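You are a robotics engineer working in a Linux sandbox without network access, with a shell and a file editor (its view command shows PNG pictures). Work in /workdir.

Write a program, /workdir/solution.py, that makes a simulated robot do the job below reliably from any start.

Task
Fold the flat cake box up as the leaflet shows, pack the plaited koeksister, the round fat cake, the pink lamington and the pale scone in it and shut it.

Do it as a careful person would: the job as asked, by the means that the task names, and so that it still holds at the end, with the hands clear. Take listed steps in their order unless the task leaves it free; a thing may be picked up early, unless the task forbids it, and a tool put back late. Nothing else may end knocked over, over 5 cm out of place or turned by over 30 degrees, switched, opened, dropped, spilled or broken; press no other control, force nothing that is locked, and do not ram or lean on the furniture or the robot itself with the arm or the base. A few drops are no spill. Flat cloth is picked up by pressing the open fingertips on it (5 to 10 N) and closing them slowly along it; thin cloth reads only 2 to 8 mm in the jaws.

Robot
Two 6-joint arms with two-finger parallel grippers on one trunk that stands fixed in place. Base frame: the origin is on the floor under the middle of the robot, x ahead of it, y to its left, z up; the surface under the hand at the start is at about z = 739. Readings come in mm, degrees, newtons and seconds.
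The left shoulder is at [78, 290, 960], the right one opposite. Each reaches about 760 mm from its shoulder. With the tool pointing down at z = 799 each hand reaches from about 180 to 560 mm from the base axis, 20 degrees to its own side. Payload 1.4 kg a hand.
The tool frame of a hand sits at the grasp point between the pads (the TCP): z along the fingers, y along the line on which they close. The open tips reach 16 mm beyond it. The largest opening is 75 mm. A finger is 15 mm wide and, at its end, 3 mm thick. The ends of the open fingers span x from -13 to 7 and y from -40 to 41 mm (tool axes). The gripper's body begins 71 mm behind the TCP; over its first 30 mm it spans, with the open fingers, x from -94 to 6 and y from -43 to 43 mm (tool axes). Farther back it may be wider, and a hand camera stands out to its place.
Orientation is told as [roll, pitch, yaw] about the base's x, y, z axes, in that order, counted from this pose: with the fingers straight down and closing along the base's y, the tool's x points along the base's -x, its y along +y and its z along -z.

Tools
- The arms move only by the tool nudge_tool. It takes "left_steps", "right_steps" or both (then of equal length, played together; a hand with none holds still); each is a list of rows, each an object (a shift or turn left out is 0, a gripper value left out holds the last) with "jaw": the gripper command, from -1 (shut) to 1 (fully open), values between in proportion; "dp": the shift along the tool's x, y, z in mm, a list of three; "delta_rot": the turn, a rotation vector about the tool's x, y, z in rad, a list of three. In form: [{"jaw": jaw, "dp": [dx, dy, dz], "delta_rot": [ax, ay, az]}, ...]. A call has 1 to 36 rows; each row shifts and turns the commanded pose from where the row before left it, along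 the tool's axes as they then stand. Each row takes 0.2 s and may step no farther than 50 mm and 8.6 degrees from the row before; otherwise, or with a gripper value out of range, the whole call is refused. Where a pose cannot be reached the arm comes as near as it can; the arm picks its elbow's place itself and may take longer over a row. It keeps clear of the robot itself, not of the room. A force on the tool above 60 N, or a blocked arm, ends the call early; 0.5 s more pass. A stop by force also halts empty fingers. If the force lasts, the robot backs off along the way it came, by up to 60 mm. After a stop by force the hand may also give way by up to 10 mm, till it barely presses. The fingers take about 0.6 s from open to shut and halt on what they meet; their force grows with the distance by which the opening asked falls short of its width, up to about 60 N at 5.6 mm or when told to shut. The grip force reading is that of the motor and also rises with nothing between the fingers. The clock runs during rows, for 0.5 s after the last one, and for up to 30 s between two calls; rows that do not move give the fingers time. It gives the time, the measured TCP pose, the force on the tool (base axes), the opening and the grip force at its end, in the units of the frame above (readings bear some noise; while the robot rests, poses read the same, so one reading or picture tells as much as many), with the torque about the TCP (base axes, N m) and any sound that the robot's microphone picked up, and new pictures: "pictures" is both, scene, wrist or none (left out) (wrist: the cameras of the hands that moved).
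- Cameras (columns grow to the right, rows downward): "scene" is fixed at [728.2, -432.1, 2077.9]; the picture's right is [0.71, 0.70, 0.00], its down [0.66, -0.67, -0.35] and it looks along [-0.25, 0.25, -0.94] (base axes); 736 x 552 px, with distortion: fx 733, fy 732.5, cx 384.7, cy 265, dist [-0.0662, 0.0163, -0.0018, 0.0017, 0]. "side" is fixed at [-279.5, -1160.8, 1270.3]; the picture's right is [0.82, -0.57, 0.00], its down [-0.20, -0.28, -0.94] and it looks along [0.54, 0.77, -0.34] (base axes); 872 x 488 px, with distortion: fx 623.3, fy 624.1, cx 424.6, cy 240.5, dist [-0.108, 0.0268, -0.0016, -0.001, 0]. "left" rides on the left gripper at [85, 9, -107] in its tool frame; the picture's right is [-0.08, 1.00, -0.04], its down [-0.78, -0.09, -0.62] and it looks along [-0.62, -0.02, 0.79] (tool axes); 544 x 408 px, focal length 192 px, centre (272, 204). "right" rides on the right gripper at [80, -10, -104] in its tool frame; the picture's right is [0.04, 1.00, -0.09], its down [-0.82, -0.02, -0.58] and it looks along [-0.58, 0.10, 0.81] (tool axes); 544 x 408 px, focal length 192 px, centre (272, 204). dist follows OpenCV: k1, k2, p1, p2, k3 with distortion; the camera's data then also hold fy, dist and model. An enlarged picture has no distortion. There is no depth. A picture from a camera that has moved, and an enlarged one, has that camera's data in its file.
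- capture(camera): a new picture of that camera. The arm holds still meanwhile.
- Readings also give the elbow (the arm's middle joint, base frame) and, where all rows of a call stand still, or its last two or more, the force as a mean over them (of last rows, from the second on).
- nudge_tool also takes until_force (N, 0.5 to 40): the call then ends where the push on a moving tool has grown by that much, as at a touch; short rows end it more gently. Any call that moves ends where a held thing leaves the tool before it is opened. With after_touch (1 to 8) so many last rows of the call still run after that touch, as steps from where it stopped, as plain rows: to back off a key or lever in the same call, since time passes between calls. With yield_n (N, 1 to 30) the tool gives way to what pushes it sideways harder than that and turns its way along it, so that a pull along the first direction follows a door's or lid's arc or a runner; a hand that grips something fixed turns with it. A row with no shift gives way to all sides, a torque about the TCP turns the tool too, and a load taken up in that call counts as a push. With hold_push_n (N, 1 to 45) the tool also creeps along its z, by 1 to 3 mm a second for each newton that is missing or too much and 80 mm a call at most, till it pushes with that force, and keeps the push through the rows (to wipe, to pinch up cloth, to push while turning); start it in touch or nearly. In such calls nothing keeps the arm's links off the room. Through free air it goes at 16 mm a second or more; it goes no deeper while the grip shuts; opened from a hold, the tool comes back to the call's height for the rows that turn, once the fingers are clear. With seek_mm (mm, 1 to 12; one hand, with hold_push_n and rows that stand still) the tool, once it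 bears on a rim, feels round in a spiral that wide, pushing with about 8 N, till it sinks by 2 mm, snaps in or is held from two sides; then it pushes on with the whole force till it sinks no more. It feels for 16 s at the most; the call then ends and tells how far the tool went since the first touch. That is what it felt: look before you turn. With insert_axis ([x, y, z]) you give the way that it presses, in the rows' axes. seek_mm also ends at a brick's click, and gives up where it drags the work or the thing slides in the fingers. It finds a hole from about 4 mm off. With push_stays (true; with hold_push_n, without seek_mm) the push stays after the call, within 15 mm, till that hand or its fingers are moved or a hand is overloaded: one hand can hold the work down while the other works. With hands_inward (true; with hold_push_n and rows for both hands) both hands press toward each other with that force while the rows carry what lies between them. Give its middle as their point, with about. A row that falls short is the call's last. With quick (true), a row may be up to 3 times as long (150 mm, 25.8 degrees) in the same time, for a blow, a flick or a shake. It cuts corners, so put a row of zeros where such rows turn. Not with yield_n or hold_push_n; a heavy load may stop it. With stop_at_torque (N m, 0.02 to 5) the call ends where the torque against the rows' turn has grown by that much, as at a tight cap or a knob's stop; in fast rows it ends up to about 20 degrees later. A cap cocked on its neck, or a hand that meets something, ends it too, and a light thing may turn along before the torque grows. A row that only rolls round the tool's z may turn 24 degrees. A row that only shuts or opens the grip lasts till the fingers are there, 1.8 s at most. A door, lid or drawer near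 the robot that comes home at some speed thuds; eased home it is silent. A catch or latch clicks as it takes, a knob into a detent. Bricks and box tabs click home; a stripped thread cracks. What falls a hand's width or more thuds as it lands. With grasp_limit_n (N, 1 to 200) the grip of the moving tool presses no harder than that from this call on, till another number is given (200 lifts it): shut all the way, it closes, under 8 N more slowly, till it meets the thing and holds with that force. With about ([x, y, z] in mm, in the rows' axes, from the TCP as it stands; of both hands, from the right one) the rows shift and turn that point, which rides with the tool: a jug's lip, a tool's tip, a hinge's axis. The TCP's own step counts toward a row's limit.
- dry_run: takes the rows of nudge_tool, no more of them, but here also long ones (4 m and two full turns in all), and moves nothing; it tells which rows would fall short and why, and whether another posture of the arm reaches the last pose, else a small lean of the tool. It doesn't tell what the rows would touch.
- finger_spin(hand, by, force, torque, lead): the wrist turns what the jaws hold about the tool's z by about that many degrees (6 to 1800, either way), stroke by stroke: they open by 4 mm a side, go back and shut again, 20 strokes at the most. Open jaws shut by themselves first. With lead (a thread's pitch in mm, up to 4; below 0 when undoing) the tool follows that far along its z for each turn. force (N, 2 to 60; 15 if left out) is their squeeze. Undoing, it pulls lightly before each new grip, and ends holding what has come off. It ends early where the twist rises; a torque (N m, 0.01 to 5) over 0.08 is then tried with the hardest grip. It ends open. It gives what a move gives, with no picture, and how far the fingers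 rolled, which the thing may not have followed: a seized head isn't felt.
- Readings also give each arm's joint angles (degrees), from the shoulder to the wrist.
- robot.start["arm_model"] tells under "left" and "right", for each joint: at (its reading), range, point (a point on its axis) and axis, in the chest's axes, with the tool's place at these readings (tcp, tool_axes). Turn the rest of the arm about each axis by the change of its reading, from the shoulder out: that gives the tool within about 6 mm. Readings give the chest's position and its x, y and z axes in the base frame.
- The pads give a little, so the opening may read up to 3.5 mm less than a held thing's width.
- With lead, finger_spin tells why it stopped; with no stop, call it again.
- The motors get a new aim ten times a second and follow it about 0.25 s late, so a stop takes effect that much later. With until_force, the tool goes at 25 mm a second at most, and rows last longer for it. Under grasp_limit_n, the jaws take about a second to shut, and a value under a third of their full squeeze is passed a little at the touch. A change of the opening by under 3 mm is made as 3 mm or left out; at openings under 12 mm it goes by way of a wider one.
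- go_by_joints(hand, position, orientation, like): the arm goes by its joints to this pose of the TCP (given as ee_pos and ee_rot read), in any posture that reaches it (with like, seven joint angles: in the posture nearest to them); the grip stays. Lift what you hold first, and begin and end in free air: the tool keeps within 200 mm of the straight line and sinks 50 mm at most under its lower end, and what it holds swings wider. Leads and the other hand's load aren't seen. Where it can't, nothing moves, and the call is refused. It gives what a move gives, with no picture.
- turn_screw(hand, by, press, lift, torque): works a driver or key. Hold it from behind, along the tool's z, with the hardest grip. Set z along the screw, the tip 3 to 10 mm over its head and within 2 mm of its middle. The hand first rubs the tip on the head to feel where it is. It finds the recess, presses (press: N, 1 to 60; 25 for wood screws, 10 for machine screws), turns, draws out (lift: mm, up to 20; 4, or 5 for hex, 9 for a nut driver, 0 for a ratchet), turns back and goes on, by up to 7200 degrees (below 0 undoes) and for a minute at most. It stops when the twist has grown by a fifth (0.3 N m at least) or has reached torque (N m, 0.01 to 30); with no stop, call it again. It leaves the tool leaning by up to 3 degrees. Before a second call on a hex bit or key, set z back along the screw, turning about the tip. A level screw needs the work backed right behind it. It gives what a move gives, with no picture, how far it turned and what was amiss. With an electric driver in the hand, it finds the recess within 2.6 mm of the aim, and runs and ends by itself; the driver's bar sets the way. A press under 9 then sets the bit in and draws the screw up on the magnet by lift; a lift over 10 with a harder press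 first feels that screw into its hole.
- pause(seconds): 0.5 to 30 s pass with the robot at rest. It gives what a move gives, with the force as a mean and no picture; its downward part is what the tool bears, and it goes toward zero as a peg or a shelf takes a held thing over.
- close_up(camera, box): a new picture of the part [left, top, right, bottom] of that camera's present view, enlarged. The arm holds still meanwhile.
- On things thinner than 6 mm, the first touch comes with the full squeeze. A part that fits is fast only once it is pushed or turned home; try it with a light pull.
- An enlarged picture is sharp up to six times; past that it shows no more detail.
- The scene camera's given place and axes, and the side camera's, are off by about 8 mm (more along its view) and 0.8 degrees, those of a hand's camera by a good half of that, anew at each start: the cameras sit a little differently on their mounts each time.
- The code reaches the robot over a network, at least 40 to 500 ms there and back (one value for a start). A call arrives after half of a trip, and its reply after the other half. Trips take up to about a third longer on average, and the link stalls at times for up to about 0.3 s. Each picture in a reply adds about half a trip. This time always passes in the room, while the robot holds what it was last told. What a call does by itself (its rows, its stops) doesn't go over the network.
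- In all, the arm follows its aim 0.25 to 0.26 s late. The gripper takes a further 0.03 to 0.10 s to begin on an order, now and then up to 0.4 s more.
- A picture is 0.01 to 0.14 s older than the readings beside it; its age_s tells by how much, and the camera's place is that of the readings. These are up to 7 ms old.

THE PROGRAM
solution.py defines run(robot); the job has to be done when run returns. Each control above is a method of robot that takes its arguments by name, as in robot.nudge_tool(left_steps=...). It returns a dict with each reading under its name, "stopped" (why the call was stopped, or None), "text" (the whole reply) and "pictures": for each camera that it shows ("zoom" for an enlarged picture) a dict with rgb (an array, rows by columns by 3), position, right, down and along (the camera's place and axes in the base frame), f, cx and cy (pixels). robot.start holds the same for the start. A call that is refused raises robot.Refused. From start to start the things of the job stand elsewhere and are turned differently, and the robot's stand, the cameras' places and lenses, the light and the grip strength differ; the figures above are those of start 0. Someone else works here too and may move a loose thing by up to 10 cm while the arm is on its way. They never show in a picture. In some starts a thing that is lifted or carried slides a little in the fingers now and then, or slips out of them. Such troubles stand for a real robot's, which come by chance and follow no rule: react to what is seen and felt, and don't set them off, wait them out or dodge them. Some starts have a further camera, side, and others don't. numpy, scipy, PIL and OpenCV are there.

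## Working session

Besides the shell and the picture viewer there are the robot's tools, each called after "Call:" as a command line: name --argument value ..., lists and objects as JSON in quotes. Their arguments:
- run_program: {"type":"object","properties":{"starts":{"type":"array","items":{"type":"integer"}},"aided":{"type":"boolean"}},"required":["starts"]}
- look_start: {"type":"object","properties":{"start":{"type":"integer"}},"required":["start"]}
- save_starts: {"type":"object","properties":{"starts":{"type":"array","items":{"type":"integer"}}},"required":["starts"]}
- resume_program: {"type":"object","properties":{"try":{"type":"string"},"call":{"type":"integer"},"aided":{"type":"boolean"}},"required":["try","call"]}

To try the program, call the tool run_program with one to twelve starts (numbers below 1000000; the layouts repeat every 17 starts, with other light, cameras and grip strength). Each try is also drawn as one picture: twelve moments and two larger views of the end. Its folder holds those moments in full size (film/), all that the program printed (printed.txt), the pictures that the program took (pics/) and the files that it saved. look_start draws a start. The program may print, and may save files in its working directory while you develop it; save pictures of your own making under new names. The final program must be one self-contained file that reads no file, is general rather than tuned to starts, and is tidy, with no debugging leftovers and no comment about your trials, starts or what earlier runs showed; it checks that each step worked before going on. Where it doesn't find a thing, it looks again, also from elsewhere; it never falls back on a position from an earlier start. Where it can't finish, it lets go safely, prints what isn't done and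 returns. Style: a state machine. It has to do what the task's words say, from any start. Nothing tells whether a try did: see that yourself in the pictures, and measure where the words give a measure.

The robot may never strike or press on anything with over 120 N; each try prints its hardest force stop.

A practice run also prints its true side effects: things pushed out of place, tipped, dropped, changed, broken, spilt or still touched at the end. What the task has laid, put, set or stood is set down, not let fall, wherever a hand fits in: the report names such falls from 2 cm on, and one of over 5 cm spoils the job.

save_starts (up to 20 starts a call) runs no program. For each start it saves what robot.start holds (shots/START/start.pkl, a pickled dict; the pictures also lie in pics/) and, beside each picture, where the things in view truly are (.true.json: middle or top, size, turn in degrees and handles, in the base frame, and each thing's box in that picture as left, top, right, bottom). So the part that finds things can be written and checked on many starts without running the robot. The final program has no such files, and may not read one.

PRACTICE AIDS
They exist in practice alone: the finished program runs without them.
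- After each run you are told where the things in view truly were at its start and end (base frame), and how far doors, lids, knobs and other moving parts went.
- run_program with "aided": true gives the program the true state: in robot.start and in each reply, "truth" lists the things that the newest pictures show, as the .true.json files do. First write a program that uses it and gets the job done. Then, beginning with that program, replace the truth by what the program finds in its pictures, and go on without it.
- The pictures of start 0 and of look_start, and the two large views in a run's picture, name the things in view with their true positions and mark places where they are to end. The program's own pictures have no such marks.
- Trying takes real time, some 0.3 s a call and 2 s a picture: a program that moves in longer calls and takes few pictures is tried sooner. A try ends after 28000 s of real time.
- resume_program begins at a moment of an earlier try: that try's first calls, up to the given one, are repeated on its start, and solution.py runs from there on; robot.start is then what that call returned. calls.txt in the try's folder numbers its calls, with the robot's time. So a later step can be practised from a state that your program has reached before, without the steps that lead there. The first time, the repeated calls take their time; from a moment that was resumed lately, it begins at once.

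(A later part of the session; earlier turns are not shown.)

```bash
cd /workdir && cat dev/k5_fold.py
```

```text
# ---------------------------------------------------------------- folding card

INNER, MIDDLE, OUTER = -1, 0, 1
PITCHES = (0, 10, -10, 20, 30)
# For each crease: the places along it, and the pitches of the hand, from which to choose.
STANCES = {"near side": ((0, 25, -25), PITCHES), "far side": ((0, 25, -25), PITCHES), "flap": ((0, 25, -25), PITCHES),
           "near wing": ((-15, -30, 0), PITCHES), "far wing": ((15, 30, 0), PITCHES), "top": ((0,), (23,)),
           "inner": ((0, 25, -25), (20, 10, 30)), "front": ((0,), (23, 12, 0))}


class Stance:
    """How a hand stands at a crease. The frame has x along the crease, y toward the panel's edge, z up from the table."""

    def __init__(self, frame, back, pitch):
        self.frame, self.axes = frame, attitude(back, pitch)
        self.tip = TIP + 5.5 * np.clip(pitch / 5, -1, 1) * X

    def step(self, y, z, roll, width=0.0, finger=MIDDLE, inward=0.0, down=0.0):
        """One fingertip at (y, z), the hand leaning inward by roll, and pushing inward and down with so many newtons."""
        part = self.tip + finger * width / 2 * self.axes[1]
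        return Step(self.frame @ placed(turn(X, roll) @ self.axes, (0, y, z), part), width,
                    self.frame[:3, :3] @ (0, -inward, -down), part)

    def place(self, arm, finger):
        """Where one of the arm's fingertips is now, as (y, z)."""
        return apply(inv(self.frame) @ arm.pose, self.tip + finger * arm.width / 2 * self.axes[1])[1:]


class Hands:
    """The moves that fold card."""

    def __init__(self, rig, room, box):
        self.rig, self.room, self.box = rig, room, box

    def crease_frame(self, name, along=0.0):
        _, point, axis, outline = PANELS[name]
        middle = point + axis * (along + axis[:2] @ ((outline.min(0) + outline.max(0)) / 2 - point[:2]))
        return self.box.pose @ pose(np.array([axis, cross(Z, axis), Z]).T, middle * (1, 1, 0))

    def edge(self, name):
        """How far out from its crease, and how high above it, a panel's free edge is."""
        last = {"top": "inner", "front": "top"}.get(name, name)
        _, point, axis, outline = PANELS[last]
        corner = outline[np.argmax(outline @ cross(Z, axis)[:2])]
        return apply(inv(self.crease_frame(name)) @ self.box.frames()[last], (*corner, CARD / 2))[1:] - (0, CARD / 2)

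    def slope(self, name):
        return bearing(self.edge(name))

    def expect(self, name, angle):
        self.box.folds.update({"top": 0.35 * angle, "inner": 0.65 * angle} if name == "top" else {name: angle})

    def stance(self, arm, name, steps, choices=None, moving=None):
        """The easiest way for the arm to stand at a crease and take steps(stance)."""
        (places, pitches, backs), best = (*(choices or STANCES[name]), (180, 0))[:3], (-np.inf, None)
        for (k, along), (m, pitch), back in itertools.product(enumerate(places), enumerate(pitches), backs):
            if best[0] < 14 - 1.5 * (k + m):
                stance = Stance(self.crease_frame(name, along), back, pitch)
                ease = self.room.ease(arm, steps(stance), moving or [n for n in PANELS if name in lineage(n)])
                best = max(best, (min(ease, 14) - 1.5 * (k + m) - 100 * (ease < 0), stance), key=lambda pair: pair[0])
        if best[0] < -50:
            raise OutOfReach("the %s hand can't get at the %s" % (arm.side, name))
        log('stance',name,best[0],apply(inv(self.box.pose),best[1].frame[:3,3]),best[1].axes[:,0]*10)
        return best[1]

    def pry(self, arm, name, most=None, top=38.0, squeeze=12):
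        """Stand one fingertip on the card behind a crease, pinch the panel's edge with the other, and lever it up, if
        need be to a given angle at most."""
        reach, height = self.edge(name)
        inside = np.clip(67 - reach, 11, 16 if height < 6 else 45)
        wide = min(FULL_OPENING, inside + reach + 8)
        lean = -np.degrees(1.5 * CARD / (wide - 8))

        def hand(stance, width, roll, down=0.0, inward=0.0):
            return stance.step(-inside, 0 if down else CARD, roll, width, INNER, inward, down)

        stance = self.stance(arm, name, lambda s: [above(hand(s, wide, lean), height + 22), hand(s, wide, lean, 24),
                                                   hand(s, reach, top - 6, 22)])
        top = min(top, top + arm.joints(hand(stance, reach, top, 22))[1] / 1.5)
        press = max([24] + [down for down in (28, 33) if height < 14 and self.room.ease(arm, [hand(stance, wide, lean, down)], PANELS) > 0])
        shut = inside * cosd(top) + np.hypot(reach, height) * cosd(most - top) if most and height > 6 else 0
        way = [(15, 70), (13, 40), (1, 20)] if name == "front" else [(0, height + 25)]
        way = [stance.step(out - inside, z, lean, wide, INNER) for out, z in way]
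        self.room.go(arm, way[0], grasp_limit_n=FULL_GRIP)
        self.rig.move(arm, way[1:] + [hand(stance, wide, lean, down) for down in (0, 0.1, 20)], 20, rest=1)
        for _ in range(6):
            width = arm.width
            self.rig.move(arm, [hand(stance, width - 8, lean, 21)], 20, shut, 3, grasp_limit_n=squeeze)
            if width - arm.width < 0.5 or arm.grip > 0.6 * squeeze:
                break
        slow = np.r_[np.arange(lean, 4, 0.5 if height < 6 else 2), np.arange(4, 20, 1.2)] if height < 14 else [4]
        self.rig.move(arm, [hand(stance, arm.width - inside * roll / 55, roll, np.interp(roll, (14, 38), (press, 22)), 3)
                            for roll in (*slow, *np.arange(top, slow[-1], -5)[::-1])], 30, shut)
        self.rig.wait(3)
        inside = -stance.place(arm, INNER)[0]
        self.rig.move(arm, [hand(stance, arm.width + more, top - 1, 16 - more / 2) for more in (4, 8, 13)]
                      + [hand(stance, width, roll, 8) for width, roll in np.linspace((arm.width + 13, top), (FULL_OPENING, 20), 6)[1:]]
                      + [hand(stance, FULL_OPENING, 15), above(hand(stance, FULL_OPENING, 5), height + 32)], 20)
        self.expect(name, 24 + 0.85 * np.degrees(np.arctan2(height, reach)))

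    def take(self, arm, name, later):
        """Take a raised panel by its faces, in a stance that allows the later steps; gives that and the panel's angle."""
        reach, height = self.edge(name)
        now, length = np.degrees(np.arctan2(height, reach)), np.hypot(reach, height)
        first = min(max(now - 90, -22), now - 56)
        spread = length * sind(90 + first - now)

        def astride(stance):
            return [stance.step(reach + 11, height + 16, first / 3, reach + 18, OUTER),
                    stance.step(reach + 10, height - 6, first * 0.7, (reach + spread) / 2 + 18, OUTER),
                    stance.step(reach + 8 + (height - 4) * sind(first), max(4, 14 + spread * sind(first)), first, spread + 17, OUTER)]

        stance = self.stance(arm, name, lambda s: astride(s) + later(s))
        self.room.go(arm, astride(stance)[0], grasp_limit_n=FULL_GRIP)
        self.rig.move(arm, astride(stance)[1:], 15)
        self.rig.move(arm, [stance.step(-16 * sind(first), CARD / 2 + 16 * cosd(first), first)], 6, 0, 4, grasp_limit_n=40)
        return stance, first + 90

    def crease_inner(self, arm, angle=128.0):
        """Take the raised inner wall by its faces, and fold it over while its crease is pressed on the table."""
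        def hand(stance, fold, down=0.0):
            return stance.step(16 * cosd(fold), CARD / 2 + 16 * sind(fold), fold - 90, down=down)

        stance, now = self.take(arm, "inner", lambda s: [hand(s, 68, 16), hand(s, angle - 4, 16)])
        self.rig.move(arm, [hand(stance, fold, 16) for fold in np.linspace(now, angle, 12)], 20, rest=1)
        self.rig.wait(4)
        self.rig.move(arm, [hand(stance, fold, 16) for fold in np.linspace(angle, 80, 6)] + [hand(stance, 80)], 20)
        self.rig.move(arm, [hand(stance, 80)] * 3 + [withdrawn(hand(stance, 80), 55)], opening=40)
        self.box.folds.update(top=8.0, inner=0.57 * angle)

    def flatten(self, arm, name, angle, hold=0):
        """Stand one fingertip on the card, and push a standing panel over toward it with the other."""
        reach, height = self.edge(name)
        inside, top = min(67 - reach, 1.12 * np.hypot(reach, height)), 35.0
        first = np.clip(np.degrees(np.arctan2(height, reach)) - 65, -2, 15)

        def hand(stance, width, roll, down=0.0, inward=0.0):
            return stance.step(-inside, 0 if down else CARD, roll, width, INNER, inward, down)

        def pushed(stance, fold):
            roll = np.clip(fold - 72, first, top)
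            slant = 90 + roll - fold
            touch = np.hypot(reach, height) * sind(slant) if slant > 0 else inside * sind(roll) * np.tan(np.radians(slant))
            return hand(stance, min(FULL_OPENING, inside * cosd(roll) + touch + 1.5), roll, 24, roll / 9)

        stance = self.stance(arm, name, lambda s: [above(hand(s, FULL_OPENING, first), 62), hand(s, 20, top - 7, 24)])
        top = min(top, top + arm.joints(pushed(stance, angle))[1] / 1.5)
        self.room.go(arm, above(hand(stance, FULL_OPENING, first), height + 14), grasp_limit_n=FULL_GRIP)
        self.rig.move(arm, [hand(stance, FULL_OPENING, first, down) for down in (0, 0.1, 20)], 20)
        folds = np.arange(angle, np.degrees(np.arctan2(height, reach)) - 10, -7)[::-1]
        for part in np.array_split(folds, 3):
            self.rig.move(arm, [pushed(stance, fold) for fold in part], 30, grasp_limit_n=15)
        if hold:
            self.rig.wait(hold)
        inside = -stance.place(arm, INNER)[0]
        self.rig.move(arm, [hand(stance, width, top - 3, 12) for width in np.linspace(arm.width, FULL_OPENING, 4)[1:]]
                      + [hand(stance, FULL_OPENING, 18, 4), hand(stance, FULL_OPENING, 12), above(hand(stance, FULL_OPENING, 8), 62)], 20)
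        self.expect(name, 0.57 * angle)

    def swing_ear(self, arm, name, angle, hold=0):
        """Take a standing ear by its faces and turn it in, while the other hand keeps the box from turning along."""
        side, _, _, outline = PANELS[name]
        corner = np.sign(outline[0])
        sense, now = corner[0] * corner[1], self.box.folds[name]
        hinge = self.box.pose @ pose(turn(PANELS[side][2], min(self.box.folds[side] - 90, -1)), np.r_[corner * (SIDE_X, EAR_Y), 0])

        def hand(fold, yaw=None):
            axes = attitude(180 + sense * ((fold if yaw is None else yaw) - 90))
            return Step(hinge @ placed(axes, 39 * heading(90 * corner[1] + sense * fold) + 34 * Z), 50)

        last = 0.59 * angle
        first = next((fold for fold in np.arange(max(now, -15), 90, 5) if arm.joints(hand(fold))[1] > 4), now)
        unpin = self.pin(self.rig.other(arm), (52, 174), [(150, 20, 52)], 0)
        self.room.go(arm, above(hand(now, yaw=first), 34), grasp_limit_n=FULL_GRIP)
        self.rig.move(arm, [hand(now, yaw=first), hand(first)])
        self.rig.move(arm, [], opening=0, rest=4, grasp_limit_n=45)
        for part in np.array_split(np.linspace(first, angle, 21), 3):
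            self.rig.move(arm, [above(hand(fold), -3) for fold in part], opening=0)
        self.rig.wait(hold)
        self.rig.move(arm, [above(hand(fold), -3) for fold in np.linspace(angle, last, 9)[1:]], opening=0)
        self.rig.move(arm, [hand(last)] * 3 + [above(hand(last), 34)], opening=36)
        self.expect(name, 0.58 * angle)
        self.rig.move(self.rig.other(arm), unpin, 15)

    def tuck(self, arm):
        """Push the front wall upright with one fingertip and the inner wall down with the other, and shut the jaws on the
        doubled wall; gives the steps that hold it upright, let it go and leave it."""
        def scoop(stance, front, off=2.5, back=0.0):
            y, z = turn(Z, front)[:2, :2] @ (38, -off) + back * heading(32)[:2]
            return stance.step(y, z, np.interp(front, (50, 90), (-58, -50)), FULL_OPENING, OUTER)

        now = self.box.folds["front"]
        stance = self.stance(arm, "front", lambda s: [scoop(s, now, 10, 32), scoop(s, 90), s.step(-3.4, 22, 0, 9), s.step(8, 80, -20, 50)],
                             ((-50, -40), (37, 30, 22)))
        self.room.go(arm, scoop(stance, now, 10, 32), grasp_limit_n=FULL_GRIP)
        self.rig.guide(arm, [scoop(stance, now, 10, 16), scoop(stance, now, 9)]
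                       + [scoop(stance, front) for front in (*np.linspace(now, 94, 5)[1:], 94)]
                       + [stance.step(*row, OUTER) for row in ((-1, 40, -50, 52), (0, 34, -44, 46), (1, 27, -35, 42),
                                                               (1.5, 21, -24, 37), (1.5, 18, -16, 29))])
        self.rig.move(arm, [stance.step(-7, 18, -9, down=6)], 4, rest=3, grasp_limit_n=12)
        z = stance.place(arm, MIDDLE)[1]
        if arm.width > 35 or z > 34:
            raise Trouble("the inner wall doesn't go down")
        return [stance.step(-3.4, z, 0), stance.step(-3.4, z, 0, 50), stance.step(8, 80, -20, 50)]

    def press_ridge(self, arm):
        """While the other hand holds the doubled wall lightly, press on its ridge till both tabs click into their slots."""
        def steps(pitch, back, x):
            step = Step(self.box.pose @ placed(attitude(back, pitch, -15), (x, WALL_Y - 4.5, HEIGHT + 1)), 0.0)
            return [above(step, height) for height in (30, 16, 9, 4, 0)] + [step._replace(force=-down * Z) for down in (10, 18, 24, 29, 34)]

        way = max(itertools.starmap(steps, itertools.product((5, 12, 22, 30), (-95, -120), (45, 60))),
                  key=lambda way: min(15, self.room.ease(arm, way[::4], PANELS)))
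        log('ridge',self.room.ease(arm, way[::4], PANELS),apply(inv(self.box.pose)@way[4].pose,TIP),way[0].pose[:3,0]*10)
        holder, clicks = self.rig.other(arm), self.rig.clicks
        loose, snug = holder.width + 7, holder.width + 1.1
        self.rig.move(holder, [], opening=loose, rest=4)
        self.rig.move(holder, [], opening=snug, rest=4, grasp_limit_n=FULL_GRIP)
        self.room.go(arm, way[0], grasp_limit_n=FULL_GRIP)
        self.rig.guide(arm, way[1:5])
        for step in way[5:]:
            self.rig.move(arm, [step], 10, rest=4)
            if self.rig.clicks >= clicks + 2 or apply(inv(self.box.pose) @ arm.pose, TIP)[2] < HEIGHT - 10:
                break
        self.rig.move(holder, [], opening=loose, rest=12)
        self.rig.move(arm, [Step(arm.pose), way[0]], 15)
        return self.rig.clicks > clicks

    def pin(self, arm, point, attitudes, opening=FULL_OPENING):
        """Hold the box on the table by pressing the fingertips on flat card; gives the steps that let it go again."""
        def steps(angles):
            step = Step(self.box.pose @ placed(attitude(*angles), (*point, CARD), TIP + 5.5 * X), opening, -14 * Z)
            return [withdrawn(above(step, 8), 72), above(step, 8), above(step, -1), step]

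        way = max(map(steps, attitudes), key=lambda way: self.room.ease(arm, way))
        log('pin',self.room.ease(arm, way))
        self.room.go(arm, way[0], grasp_limit_n=FULL_GRIP)
        self.rig.move(arm, way[1:], 15)
        return way[2::-1]

    def roll_in(self, tucker, presser):
        """Roll the inner wall over the ears and lock it."""
        unpin = self.pin(presser, (25, -120), itertools.product((-90,), (20, 28, 36)))
        upright, loose, away = self.tuck(tucker)
        self.rig.move(presser, unpin, 15)
        self.rig.move(tucker, [upright], 6, rest=2, grasp_limit_n=30)
        self.rig.guide(tucker, [upright] * 2)
        self.box.folds.update(front=90.0, top=55.0, inner=120.0)
        locked = self.press_ridge(presser)
        self.box.folds.update(zip(("front", "top", "inner"), (90.0, 86.0, 94.0) if locked else (52.0, 33.0, 87.0)))
        self.rig.move(tucker, [loose] * 3 + [away])

    def on_lid(self, crease, panel, along, off, **folds):
        """The place (y, z) by a crease of a point that is so far along a panel of the lid, and off its outer face."""
        frame = inv(self.crease_frame(crease)) @ self.box.pose @ panel_poses({**self.box.folds, **folds})[panel]
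        return apply(frame, (0, PANELS[panel][1][1] - along, -off))[1:]

    def raise_lid(self, arm, crease=112.0, angle=78.0):
        """Take the raised flap by its faces, crease it, and swing the lid and the back wall up by it."""
        def hand(stance, swing, flap, down=0.0):
            return stance.step(*self.on_lid("flap", "flap", 16, -CARD / 2, back=swing, flap=flap), swing + flap - 90, down=down)

        stance, now = self.take(arm, "flap", lambda s: [hand(s, 0, crease), hand(s, angle, 52)])
        self.rig.move(arm, [hand(stance, 0, flap, 4) for flap in np.linspace(now, crease, 6)], 20, rest=1)
        self.rig.wait(4)
        self.rig.move(arm, [hand(stance, 0, flap) for flap in np.linspace(crease, 66, 5)], 20)
        for part in np.array_split(np.linspace(0, angle, 12), 3):
            self.rig.move(arm, [hand(stance, swing, max(52, 64 - swing)) for swing in part])
        self.rig.wait(4)
        last = 0.52 * angle
        self.rig.move(arm, [hand(stance, swing, 56) for swing in np.linspace(angle, last, 6)])
        self.rig.move(arm, [hand(stance, last, 62)] * 3 + [withdrawn(hand(stance, last, 62), 50)], opening=50)
        self.box.folds.update(back=28.0, flap=57.0)

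    def pin_front(self, arm):
        """Hold the box on the table by pressing on the top of its doubled wall, clear of the flap's way."""
        def steps(stance):
            return [stance.step(-3, HEIGHT + z, -52) for z in (25, 10, 3)] + [stance.step(-3, HEIGHT + 3, -52, down=8)]

        stance = self.stance(arm, "front", steps, ((0,), (20, 30, 10)))
        self.room.go(arm, steps(stance)[0], grasp_limit_n=FULL_GRIP)
        self.rig.move(arm, steps(stance)[1:], 10)
        return [steps(stance)[2], stance.step(10, HEIGHT + 8, -52), stance.step(40, HEIGHT + 15, -52)]

    def lid_fork(self, stance, lid, along=68):
        """The step with one fingertip behind the upright back wall and the other on the lid."""
        y, z = self.on_lid("back", "lid", along, 0, back=90, lid=lid) - (0, 36)
        return stance.step(0, 36, -np.degrees(np.arctan2(z, -y)), FULL_OPENING, OUTER)

    def lower_lid(self, arm, angle=68.0):
        """Push the lid up with one fingertip and the back wall upright with the other, and roll the lid down."""
        def push(stance, back, lid, along, width=0.0, off=0.0):
            return stance.step(*self.on_lid("back", "lid", along, off, back=back, lid=lid), -66, width, INNER)

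        fork = functools.partial(self.lid_fork, along=62)
        now = self.box.folds["back"], self.box.folds["lid"]
        stance = self.stance(arm, "back", lambda s: [push(s, *now, 105, off=22), push(s, 65, 35, 70, 75), fork(s, 30), fork(s, angle)],
                             ((0,), (30, 20, 40)))
        self.room.go(arm, withdrawn(push(stance, *now, 105, off=22), 45), grasp_limit_n=FULL_GRIP)
        self.rig.move(arm, [push(stance, *now, 105, off=22)], 20)
        self.rig.guide(arm, [push(stance, *np.maximum(now, folds), *rest) for *folds, rest in (
            (0, 0, (100,)), (50, 3, (95,)), (60, 15, (88, 40)), (65, 30, (78, 75)), (72, 40, (68, 75)), (82, 36, (62, 75)))]
                       + [fork(stance, lid) for lid in (32, 40, 48, 55, 62, angle, angle)], 45)
        self.box.folds.update(back=89.0, lid=angle - 3)
        return stance

    def roll_lid(self, arm, stance, lids):
        self.rig.guide(arm, [self.lid_fork(stance, lid) for lid in lids], 45)
        self.box.folds.update(back=89.0, lid=lids[-1], flap=180.0 - lids[-1])

    def press_home(self, arm, stance, now):
        """Roll the lid right down, hold it there for the creases to set, and leave it."""
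        self.roll_lid(arm, stance, np.arange(93, now, -2.8)[::-1])
        self.rig.wait(4)
        self.rig.move(arm, [Step(shifted(arm.pose, up * (Z - 0.4 * self.box.pose[:3, 1]))) for up in (0, 5, 15, 40)], 12)

    def press_again(self, arm):
        """Press down a lid whose flap is in."""
        now = min(88, self.box.folds["back"] + self.box.folds["lid"] - 92)
        stance = self.stance(arm, "back", lambda s: [withdrawn(self.lid_fork(s, now), 50), self.lid_fork(s, 93)], ((0,), (30, 20, 40)))
        self.room.go(arm, withdrawn(self.lid_fork(stance, now), 50), grasp_limit_n=FULL_GRIP)
        self.rig.guide(arm, [withdrawn(self.lid_fork(stance, now), distance) for distance in (15, 5, 0)])
        self.press_home(arm, stance, now)

    def tuck_flap(self, arm):
        """Push the flap in with one fingertip and the lid down with the other, till the flap is behind the front wall."""
        def fork(stance, y, z):
            return stance.step(y, z, -40, 32, OUTER)

        y, z = self.on_lid("front", "flap", 27, 0)
        stance = self.stance(arm, "front", lambda s: [fork(s, y + 20, z + 24), fork(s, -14, 58)], ((0,), (20, 30, 40)), PANELS)
        self.room.go(arm, fork(stance, y + 20, z + 24), grasp_limit_n=FULL_GRIP)
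        way = [(y + 5, z + 6), *np.linspace((y, z), (-16, 84), 5)[1:], (-16.5, 80), (-16, 73), (-15, 65), (-14, 58)]
        self.rig.guide(arm, [fork(stance, *place) for place in way], 45)
        return [fork(stance, *place) for place in ((-9, 58), (-3, 58), (5, 60), (35, 75))]

    def slide(self, arm, name, to):
        """Take a standing wall by its faces and slide the box to a pose."""
        angle = self.box.folds[name]
        held = np.clip(angle, 85, 90)

        def steps(stance):
            hold, carried = (stance.step(-3.4 if name == "front" else 36 * cosd(fold), 38 * sind(angle), held - 90, 44)
                             for fold in (angle, held))
            way = [Step(blend(self.box.pose, to, s) @ inv(self.box.pose) @ carried.pose, 44) for s in (0.33, 0.67, 1)]
            return [above(hold, 45), hold, *way, above(way[-1], 45)]

        way = steps(self.stance(arm, name, steps, ((0, -30, 30), (20, 10, 30, 0, -10))))
        self.room.go(arm, way[0], grasp_limit_n=FULL_GRIP)
        self.rig.move(arm, way[1:2], 15)
        self.rig.move(arm, [], opening=0, rest=4, grasp_limit_n=40)
        self.rig.move(arm, way[2:-1], 12, 0, rest=2)
        self.rig.move(arm, way[-2:-1] * 3 + way[-1:], opening=44)
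        self.box.pose = to
```

```bash
cd /workdir && cat dev/k3_motion.py; cat /tmp/tt.out
```

```text
# ---------------------------------------------------------------- moving the arms

SIDES = ("left", "right")
TIP = np.array([0.5, 0.0, 16.0])
FULL_OPENING, FULL_GRIP = 75.0, 200
JOINT_GIVE = np.degrees(1 / np.array([80.0, 80.0, 80.0, 12.0, 12.0, 11.0]))
JOINT_PLAY = np.array([0.1, 0.37, 0.25, 0.25, 0.27, 0.2])
LOOKOUT_BEARINGS = {"left": (-40, -20, 0), "right": (-100, -75, -50, -25, 0, 25)}
PLATFORM_CORNER = np.array([168.0, 873.0])
ERROR_MEAN = np.r_[np.zeros(6), 0.05, 0.04, 0.45, 0.6, 0, 0, 0, 0, -0.8, 0, np.zeros(6)]
ERROR_SPREAD = np.r_[0.3, 0.7, 0.7, 2, 2, 3, 0.03, 0.03, 0.15, 0.3, 15, 15, 10, 0.4, 0.7, 1.5, 3, 3, 3, 0.35, 0.35, 0.35]

# A place on a hand's way: its true pose, its opening (None: as before), and the force with which a part of it pushes.
Step = namedtuple("Step", "pose opening force part", defaults=(None, (0, 0, 0), TIP))
Block = namedtuple("Block", "pose half")


class Trouble(Exception):
    """A step did not work out."""


class OutOfReach(Trouble):
    """A step wasn't begun, as the arm can't take it."""


def attitude(back, pitch=0.0, roll=0.0):
    """Tool axes with the camera side toward the bearing back; pitch swings the tips away from that side."""
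    return turn(Z, back + 180) @ TOOL_DOWN @ turn(X, roll) @ turn(Y, -pitch)


def placed(R, point, part=TIP):
    """The tool pose that puts this part of the hand at the point."""
    return pose(R, np.asarray(point, float) - R @ part)


def withdrawn(step, distance):
    return Step(shifted(step.pose, -distance * step.pose[:3, 2]), step.opening)


def above(step, height):
    return Step(shifted(step.pose, height * Z), step.opening)


def block_gap(balls, blocks):
    if not blocks:
        return np.inf
    poses, halves = map(np.array, zip(*blocks))
    over = np.abs((balls[None, :, :3] - poses[:, None, :3, 3]) @ poses[:, :3, :3]) - halves[:, None]
    return (np.linalg.norm(np.maximum(over, 0), axis=2) + np.minimum(over.max(2), 0) - balls[:, 3]).min()


def hidden(eye, balls, points):
    """Which of the points the balls hide from the eye."""
    rays, middles = unit(points - eye), balls[:, :3] - eye
    along = rays @ middles.T
    return ((along > balls[:, 3]) & ((middles ** 2).sum(1) - along ** 2 < balls[:, 3] ** 2)).any(1)


class Arm:
    """One arm: what it reads, what it was last told, and how its readings differ from the truth."""

    def __init__(self, side, reply):
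        self.side = side
        self.note(reply)
        self.opening = FULL_OPENING
        self.play, self.droop = JOINT_PLAY, np.zeros(6)
        self.halt()
        self.told_mount = inv(self.reading) @ View(reply["pictures"][side]).pose
        self.sightings, self.tips = [], []
        self.set_errors(np.zeros(len(ERROR_SPREAD)))

    def set_errors(self, errors):
        """Joint offsets, sag of the joints, and misplacement of the arm's foot and of its camera."""
        self.errors = errors
        values = ERROR_MEAN + errors * ERROR_SPREAD
        self.offsets, self.sag = values[:6], np.r_[0, values[6:10], 0]
        self.foot = pose(p=ARM_FOOT[self.side]) @ small_pose(values[10:16]) @ pose(p=-ARM_FOOT[self.side])
        self.mount = self.told_mount @ small_pose(values[16:22])

    def note(self, reply):
        R = Rotation.from_euler("xyz", reply[self.side + "_ee_rot"], degrees=True).as_matrix() @ TOOL_DOWN
        self.reading = pose(R, reply[self.side + "_ee_pos"])
        self.q = inverse(self.side, self.reading)[0]
        self.force = np.array(reply[self.side + "_wrist_force"], float)
        self.width, self.grip = reply[self.side + "_width"], reply[self.side + "_grasp_force"]

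    def halt(self):
        """After a stop, the motors aim at where they are."""
        self.command, self.aim, self.lead = self.reading, self.q, np.zeros(6)

    def true(self, q, load=0.0):
        """The true pose of the tool at these joint readings."""
        return self.foot @ forward(self.side, q + self.offsets + self.sag * (weight_torques(self.side, q) - load))[0]

    @property
    def pose(self):
        return self.true(self.q, (self.aim - self.q) / JOINT_GIVE)

    def joints(self, step):
        """The joint readings to aim at for a step, and their least distance from a limit."""
        true = inv(self.foot) @ step.pose
        q, margin = inverse(self.side, true)
        aim = free = q - self.offsets - self.sag * weight_torques(self.side, q)
        if np.any(step.force):
            _, points, axes = forward(self.side, q)
            aim = free + (JOINT_GIVE + self.sag) * (np.cross(axes, apply(true, step.part) - points) @ step.force) / 1000
        spare = min((np.minimum(aim, free) - JOINT_LOW).min(), (JOINT_HIGH - np.maximum(aim, free)).min())
        return np.clip(aim, JOINT_LOW, JOINT_HIGH), spare if margin > -6 else min(spare, margin)

    def aim_at(self, step):
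        if self.joints(Step(step.pose))[1] < -5:
            raise Trouble("the %s arm can't reach %s" % (self.side, step.pose[:3, 3].round()))
        return self.joints(step)[0]

    def row(self, aim, opening):
        """The row that takes the joints to aim, leading each by what its friction holds back."""
        self.lead = np.clip(self.lead + 1.5 * (aim - self.aim), self.droop - self.play, self.droop + self.play)
        command = forward(self.side, aim + self.lead)[0]
        step = inv(self.command) @ command
        self.command, self.aim, self.opening = command, aim, opening
        return {"dp": step[:3, 3].tolist(), "delta_rot": log_rot(step[:3, :3]).tolist(),
                "jaw": float(np.clip(2 * opening / FULL_OPENING - 1, -1, 1))}

    def balls(self, q, opening):
        true = q + self.offsets + self.sag * weight_torques(self.side, q)
        balls = arm_balls(self.side, true, hand_balls(opening, self.mount))
        return np.c_[apply(self.foot, balls[:, :3]), balls[:, 3]]

    def body_gap(self, balls):
        """How far the arm keeps from the plate that it stands on, and its hand from its upper link."""
        over = apply(inv(self.foot), balls[:-8, :3])[:, ::2] - PLATFORM_CORNER
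        return min((np.linalg.norm(np.maximum(over, 0), axis=1) + np.minimum(over.max(1), 0) - balls[:-8, 3]).min(),
                   2 * ball_gap(balls[:-23], balls[-8:]))


class Rig:
    """Both arms and the cameras."""

    def __init__(self, robot):
        self.robot = robot
        self.reply, self.clicks = robot.start, 0
        self.arms = {side: Arm(side, robot.start) for side in SIDES}
        self.left, self.right = self.arms["left"], self.arms["right"]
        self.cameras = {name: View(robot.start["pictures"][name]) for name in ("scene", *SIDES)}

    def other(self, arm):
        return self.left if arm is self.right else self.right

    def call(self, tool, **arguments):
        try:
            reply = getattr(self.robot, tool)(**arguments)
        except self.robot.Refused as refusal:
            raise Trouble("%s was refused: %s" % (tool, refusal)) from refusal
        self.clicks += sum(line.count("click") for line in reply["text"].splitlines() if line.startswith("heard"))
        if "left_ee_pos" in reply:
            self.reply = reply
            for arm in self.arms.values():
                arm.note(reply)
        return reply

    def play(self, arm, stops, speed, rest=0, **options):
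        """Take an arm through stops (six joints and the opening), at no more than speed mm a row.

        Card that gives way between the jaws ends a call early; both arms then go on from where they were."""
        path = [np.r_[arm.aim, arm.opening]]
        for stop in stops:
            fine = np.linspace(path[-1], stop, 9)
            poses = [forward(arm.side, q)[0] for q in fine]
            costs = np.cumsum([0] + [max(np.divide(gap(a, b), (speed, min(7.2, speed / 2)))) + 1e-6
                                     for a, b in zip(poses, poses[1:])])
            shares = np.interp(np.linspace(0, costs[-1], int(costs[-1]) + 2)[1:], costs, np.linspace(0, 1, 9))
            path += list(fine[0] + shares[:, None] * (stop - fine[0]))
        path = path[1:] + path[-1:] * rest
        other = self.other(arm)
        other_stop = np.r_[other.aim, other.opening]
        for first in range(0, len(path), 36):
            rows = [arm.row(stop[:6], stop[6]) for stop in path[first:first + 36]]
            reply = self.call("nudge_tool", **{arm.side + "_steps": rows}, **options)
            if reply["stopped"] or "out of reach" in reply["text"]:
                for halted in (arm, other) if reply["stopped"] else (arm,):
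                    halted.halt()
                gave_way = re.search(r"row (\d+).*left the tool", reply["stopped"] or "")
                if not gave_way:
                    raise Trouble("the %s arm stopped: %s" % (arm.side, reply["stopped"] or "out of reach"))
                self.play(other, [other_stop], 20)
                return self.play(arm, path[first + int(gave_way[1]) - 1:], speed, **options)

    def move(self, arm, steps, speed=25.0, opening=None, rest=0, **options):
        """Take a hand through steps along straight lines; an opening given here holds from the start and for all."""
        if opening is not None:
            arm.opening = opening
        elif steps and (steps[0].opening or 0) > arm.width:
            arm.opening = arm.width
        stops = [np.r_[arm.aim, arm.opening]]
        for step in steps:
            a, b = forward(arm.side, stops[-1])[0], forward(arm.side, arm.aim_at(step))[0]
            count = int(max(np.divide(gap(a, b), (0.97 * speed, 0.97 * min(7.2, speed / 2))))) + 1
            goal = step.opening if opening is None and step.opening is not None else stops[-1][6]
            stops += [np.r_[inverse(arm.side, blend(a, b, s))[0], stops[-1][6] + s * (goal - stops[-1][6])]
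                      for s in np.arange(1, count + 1) / count]
        self.play(arm, stops[1:] or stops, speed, rest, **options)

    def guide(self, arm, steps, strain=30.0, **options):
        """Take a hand through steps against a light load, making up each time for how far it has stayed behind."""
        boost = arm.aim - arm.q
        for step in steps:
            goal = arm.aim_at(step)
            self.play(arm, [np.r_[goal + boost, arm.opening if step.opening is None else step.opening]], 12, **options)
            boost += 0.8 * (goal - arm.q)
            log('  strain',gap(forward(arm.side, arm.aim)[0], arm.reading)[0],'lag',gap(forward(arm.side, goal)[0], arm.reading)[0])
            if gap(forward(arm.side, goal + boost)[0], arm.reading)[0] > strain:
                self.play(arm, [np.r_[arm.q, arm.opening]], 12)
                raise Trouble("something holds the %s hand back" % arm.side)

    def settle(self, arm):
        """After a stop by force the motors may aim elsewhere than was thought; have them aim at where the hand is."""
        here, q = arm.reading, arm.q
        place = {key: list(self.reply[arm.side + name]) for key, name in
                 (("position", "_ee_pos"), ("orientation", "_ee_rot"), ("like", "_joint angles"))}
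        self.call("go_by_joints", hand=arm.side, **place)
        arm.command, arm.aim, arm.lead = here, q, np.zeros(6)

    def wait(self, seconds):
        self.call("pause", seconds=seconds)

    def look(self, name, points=None):
        """A new picture from a camera, enlarged to the part that shows these points."""
        camera = self.cameras[name]
        if name in SIDES:
            camera.pose = self.arms[name].pose @ self.arms[name].mount
        if points is None:
            picture = self.call("capture", camera=name)["pictures"][name]
        else:
            size = np.array(camera.rgb.shape[1::-1])
            pixels = np.clip(camera.project(points), 0, size)
            half = size / 2 * max(0.15, (np.ptp(pixels, axis=0) / size).max())
            middle = np.clip((pixels.min(0) + pixels.max(0)) / 2, half, size - half)
            part = np.r_[middle - half, middle + half].round().astype(int).tolist()
            picture = self.call("close_up", camera=name, box=part)["pictures"]["zoom"]
        view = View(picture, camera.palette)
        view.pose = camera.pose
        return view


class Room:
    """What the arms must keep clear of, and the ways round it."""

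    MARGIN = 22.0

    def __init__(self, rig, box):
        self.rig, self.box = rig, box
        self.fixtures = {}
        self.random = np.random.default_rng(0)

    def blocks(self, without=()):
        return [block for name, block in {**self.fixtures, **self.box.blocks()}.items() if name not in without]

    def gauge(self, arm, opening, without=()):
        """A function that tells how far the arm, at given joints, is from everything but the named panels."""
        other = self.rig.other(arm)
        neighbour = other.balls(other.q, other.width)
        neighbour = neighbour[(neighbour[:, 3] > 6) | (np.arange(len(neighbour)) % 4 == 0)]
        blocks = self.blocks(without)

        def clearance(q):
            balls = arm.balls(q, opening)
            return min(block_gap(balls, blocks), (balls[:, 2] - balls[:, 3]).min() - self.box.pose[2, 3],
                       ball_gap(balls, neighbour) - 10, arm.body_gap(balls) - 5)
        return clearance

    def detours(self, arm, start, goal):
        """Lists of joint stops between start and goal, the plainest first."""
        def raised(q, height):
            return inverse(arm.side, shifted(forward(arm.side, q)[0], height * Z))[0]

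        yield []
        for height in (35, 70, 120, 190):
            yield [raised((start + goal) / 2, height)]
            yield [raised(start, height)]
            yield [raised(goal, height)]
            yield [raised(start, height), raised(goal, height)]
        for _ in range(120):
            ends = [raised(q, self.random.uniform(0, 200)) for q in (start, goal)]
            yield [q + self.random.normal(0, (15, 15, 15, 25, 25, 20)) for q in ends]

    def route(self, arm, goal, opening):
        """Joint stops that lead to the goal; the margin tapers off toward ends that are close to something."""
        clearance = self.gauge(arm, opening)
        ends = np.array([clearance(arm.aim), clearance(goal)])
        best = (-np.inf, None)
        for vias in self.detours(arm, arm.aim, goal):
            stops = np.array([arm.aim, *(np.clip(q, JOINT_LOW + 2, JOINT_HIGH - 2) for q in vias), goal])
            lengths = np.cumsum([0, *np.linalg.norm(np.diff(stops, axis=0) * (6, 4, 5, 3, 3, 2), axis=1)])
            worst = np.inf
            for s in self.random.permutation(np.arange(8, lengths[-1], 16)):
                need = min(self.MARGIN, *(ends - 3 + 0.15 * np.maximum(np.array([s, lengths[-1] - s]) - 40, 0)))
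                worst = min(worst, clearance(np.array([np.interp(s, lengths, joint) for joint in stops.T])) - need)
                if worst <= best[0]:
                    break
            if worst > best[0]:
                best = (worst, stops[1:])
            if worst >= 0:
                break
        if best[0] < -10:
            raise Trouble("the %s arm finds no free way" % arm.side)
        return best[1]

    def go(self, arm, step, speed=42.0, **options):
        """Take a hand through free air to a step, slowing down at the end."""
        *stops, goal = self.route(arm, arm.aim_at(step), max(arm.width, step.opening or 0))
        back = [arm.aim, *stops][-1] - goal
        stops += [goal + back * min(0.5, degrees / (np.abs(back).max() + 1e-9)) for degrees in (3, 1, 0)]
        arm.opening = arm.opening if step.opening is None else step.opening
        self.rig.play(arm, [np.r_[q, arm.opening] for q in stops], speed, **options)

    def let_go(self, arm):
        """Stop pushing, open the jaws as far as the fixtures allow, and draw the hand back from whatever it is at."""
        if self.gauge(arm, arm.width)(arm.q) < 12:
            here = Step(arm.pose)
            way = [here] * 4 + [withdrawn(here, 35), above(withdrawn(here, 35), 35)]
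            roomy = block_gap(arm.balls(arm.q, FULL_OPENING), list(self.fixtures.values())) > 5
            self.rig.move(arm, [step for step in way if arm.joints(step)[1] > -5], 15,
                          FULL_OPENING if roomy else min(FULL_OPENING, arm.width + 15))

    def ease(self, arm, steps, without=()):
        """How comfortably the arm can take these steps; below 0 it can't. The fingers may touch anything."""
        plans = [arm.joints(step) for step in steps]
        ease = min(margin for _, margin in plans)
        if ease < 0:
            return ease - 100
        other = self.rig.other(arm)
        neighbour = other.balls(other.q, other.width)
        blocks = self.blocks(without)
        raised = [block for block in blocks if block.pose[2, 3] > self.box.pose[2, 3] + 2 * CARD]
        for step, (aim, _) in zip(steps, plans):
            balls, asked = (arm.balls(q, step.opening or 0) for q in (arm.joints(Step(step.pose))[0], aim))
            fingers, body = np.split(balls, [2 * len(FINGER_BALLS)])
            ease = min(ease, max(0.5, 8 + block_gap(fingers, raised)))
            ease = min(ease, arm.body_gap(balls) - 6, arm.body_gap(asked) - 6, ball_gap(balls, neighbour) - 12,
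                       2 * block_gap(body, blocks) - 4, 2 * ((body[:, 2] - body[:, 3]).min() - self.box.pose[2, 3]) - 10)
        return ease

    def lookout(self, arm, points):
        """A step to wait at, where the arm hides few of the points from the scene camera and its own camera shows many."""
        camera, eye = self.rig.cameras[arm.side], self.rig.cameras["scene"].pose[:3, 3]
        choices = []
        for towards, out, z, swing, pitch in itertools.product(LOOKOUT_BEARINGS[arm.side], (170, 240), (935, 1010),
                                                               (-70, -35, 0, 35, 70), (5, 30)):
            T = placed(attitude(towards + 180 + swing, pitch), ARM_FOOT[arm.side] * (1, 1, 0) + out * heading(towards) + z * Z)
            step = Step(arm.foot @ T, FULL_OPENING)
            q, margin = arm.joints(step)
            if margin > 5:
                balls, lens = arm.balls(q, FULL_OPENING), step.pose @ arm.mount
                seen = camera.shows(camera.project(points, lens), 12) & ~hidden(lens[:3, 3], balls + (0, 0, 0, 2), points)
                choices.append((seen.mean() - 4 * hidden(eye, balls + (0, 0, 0, 15), points).mean()
                                - np.linalg.norm(lens[:3, 3] - points.mean(0)) / 1000 - np.abs(q - arm.aim).max() / 500, step))
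        for _, step in sorted(choices, key=lambda choice: -choice[0]):
            if self.gauge(arm, FULL_OPENING)(arm.joints(step)[0]) > 30:
                return step
        raise Trouble("the %s arm has no room to stand aside" % arm.side)
```

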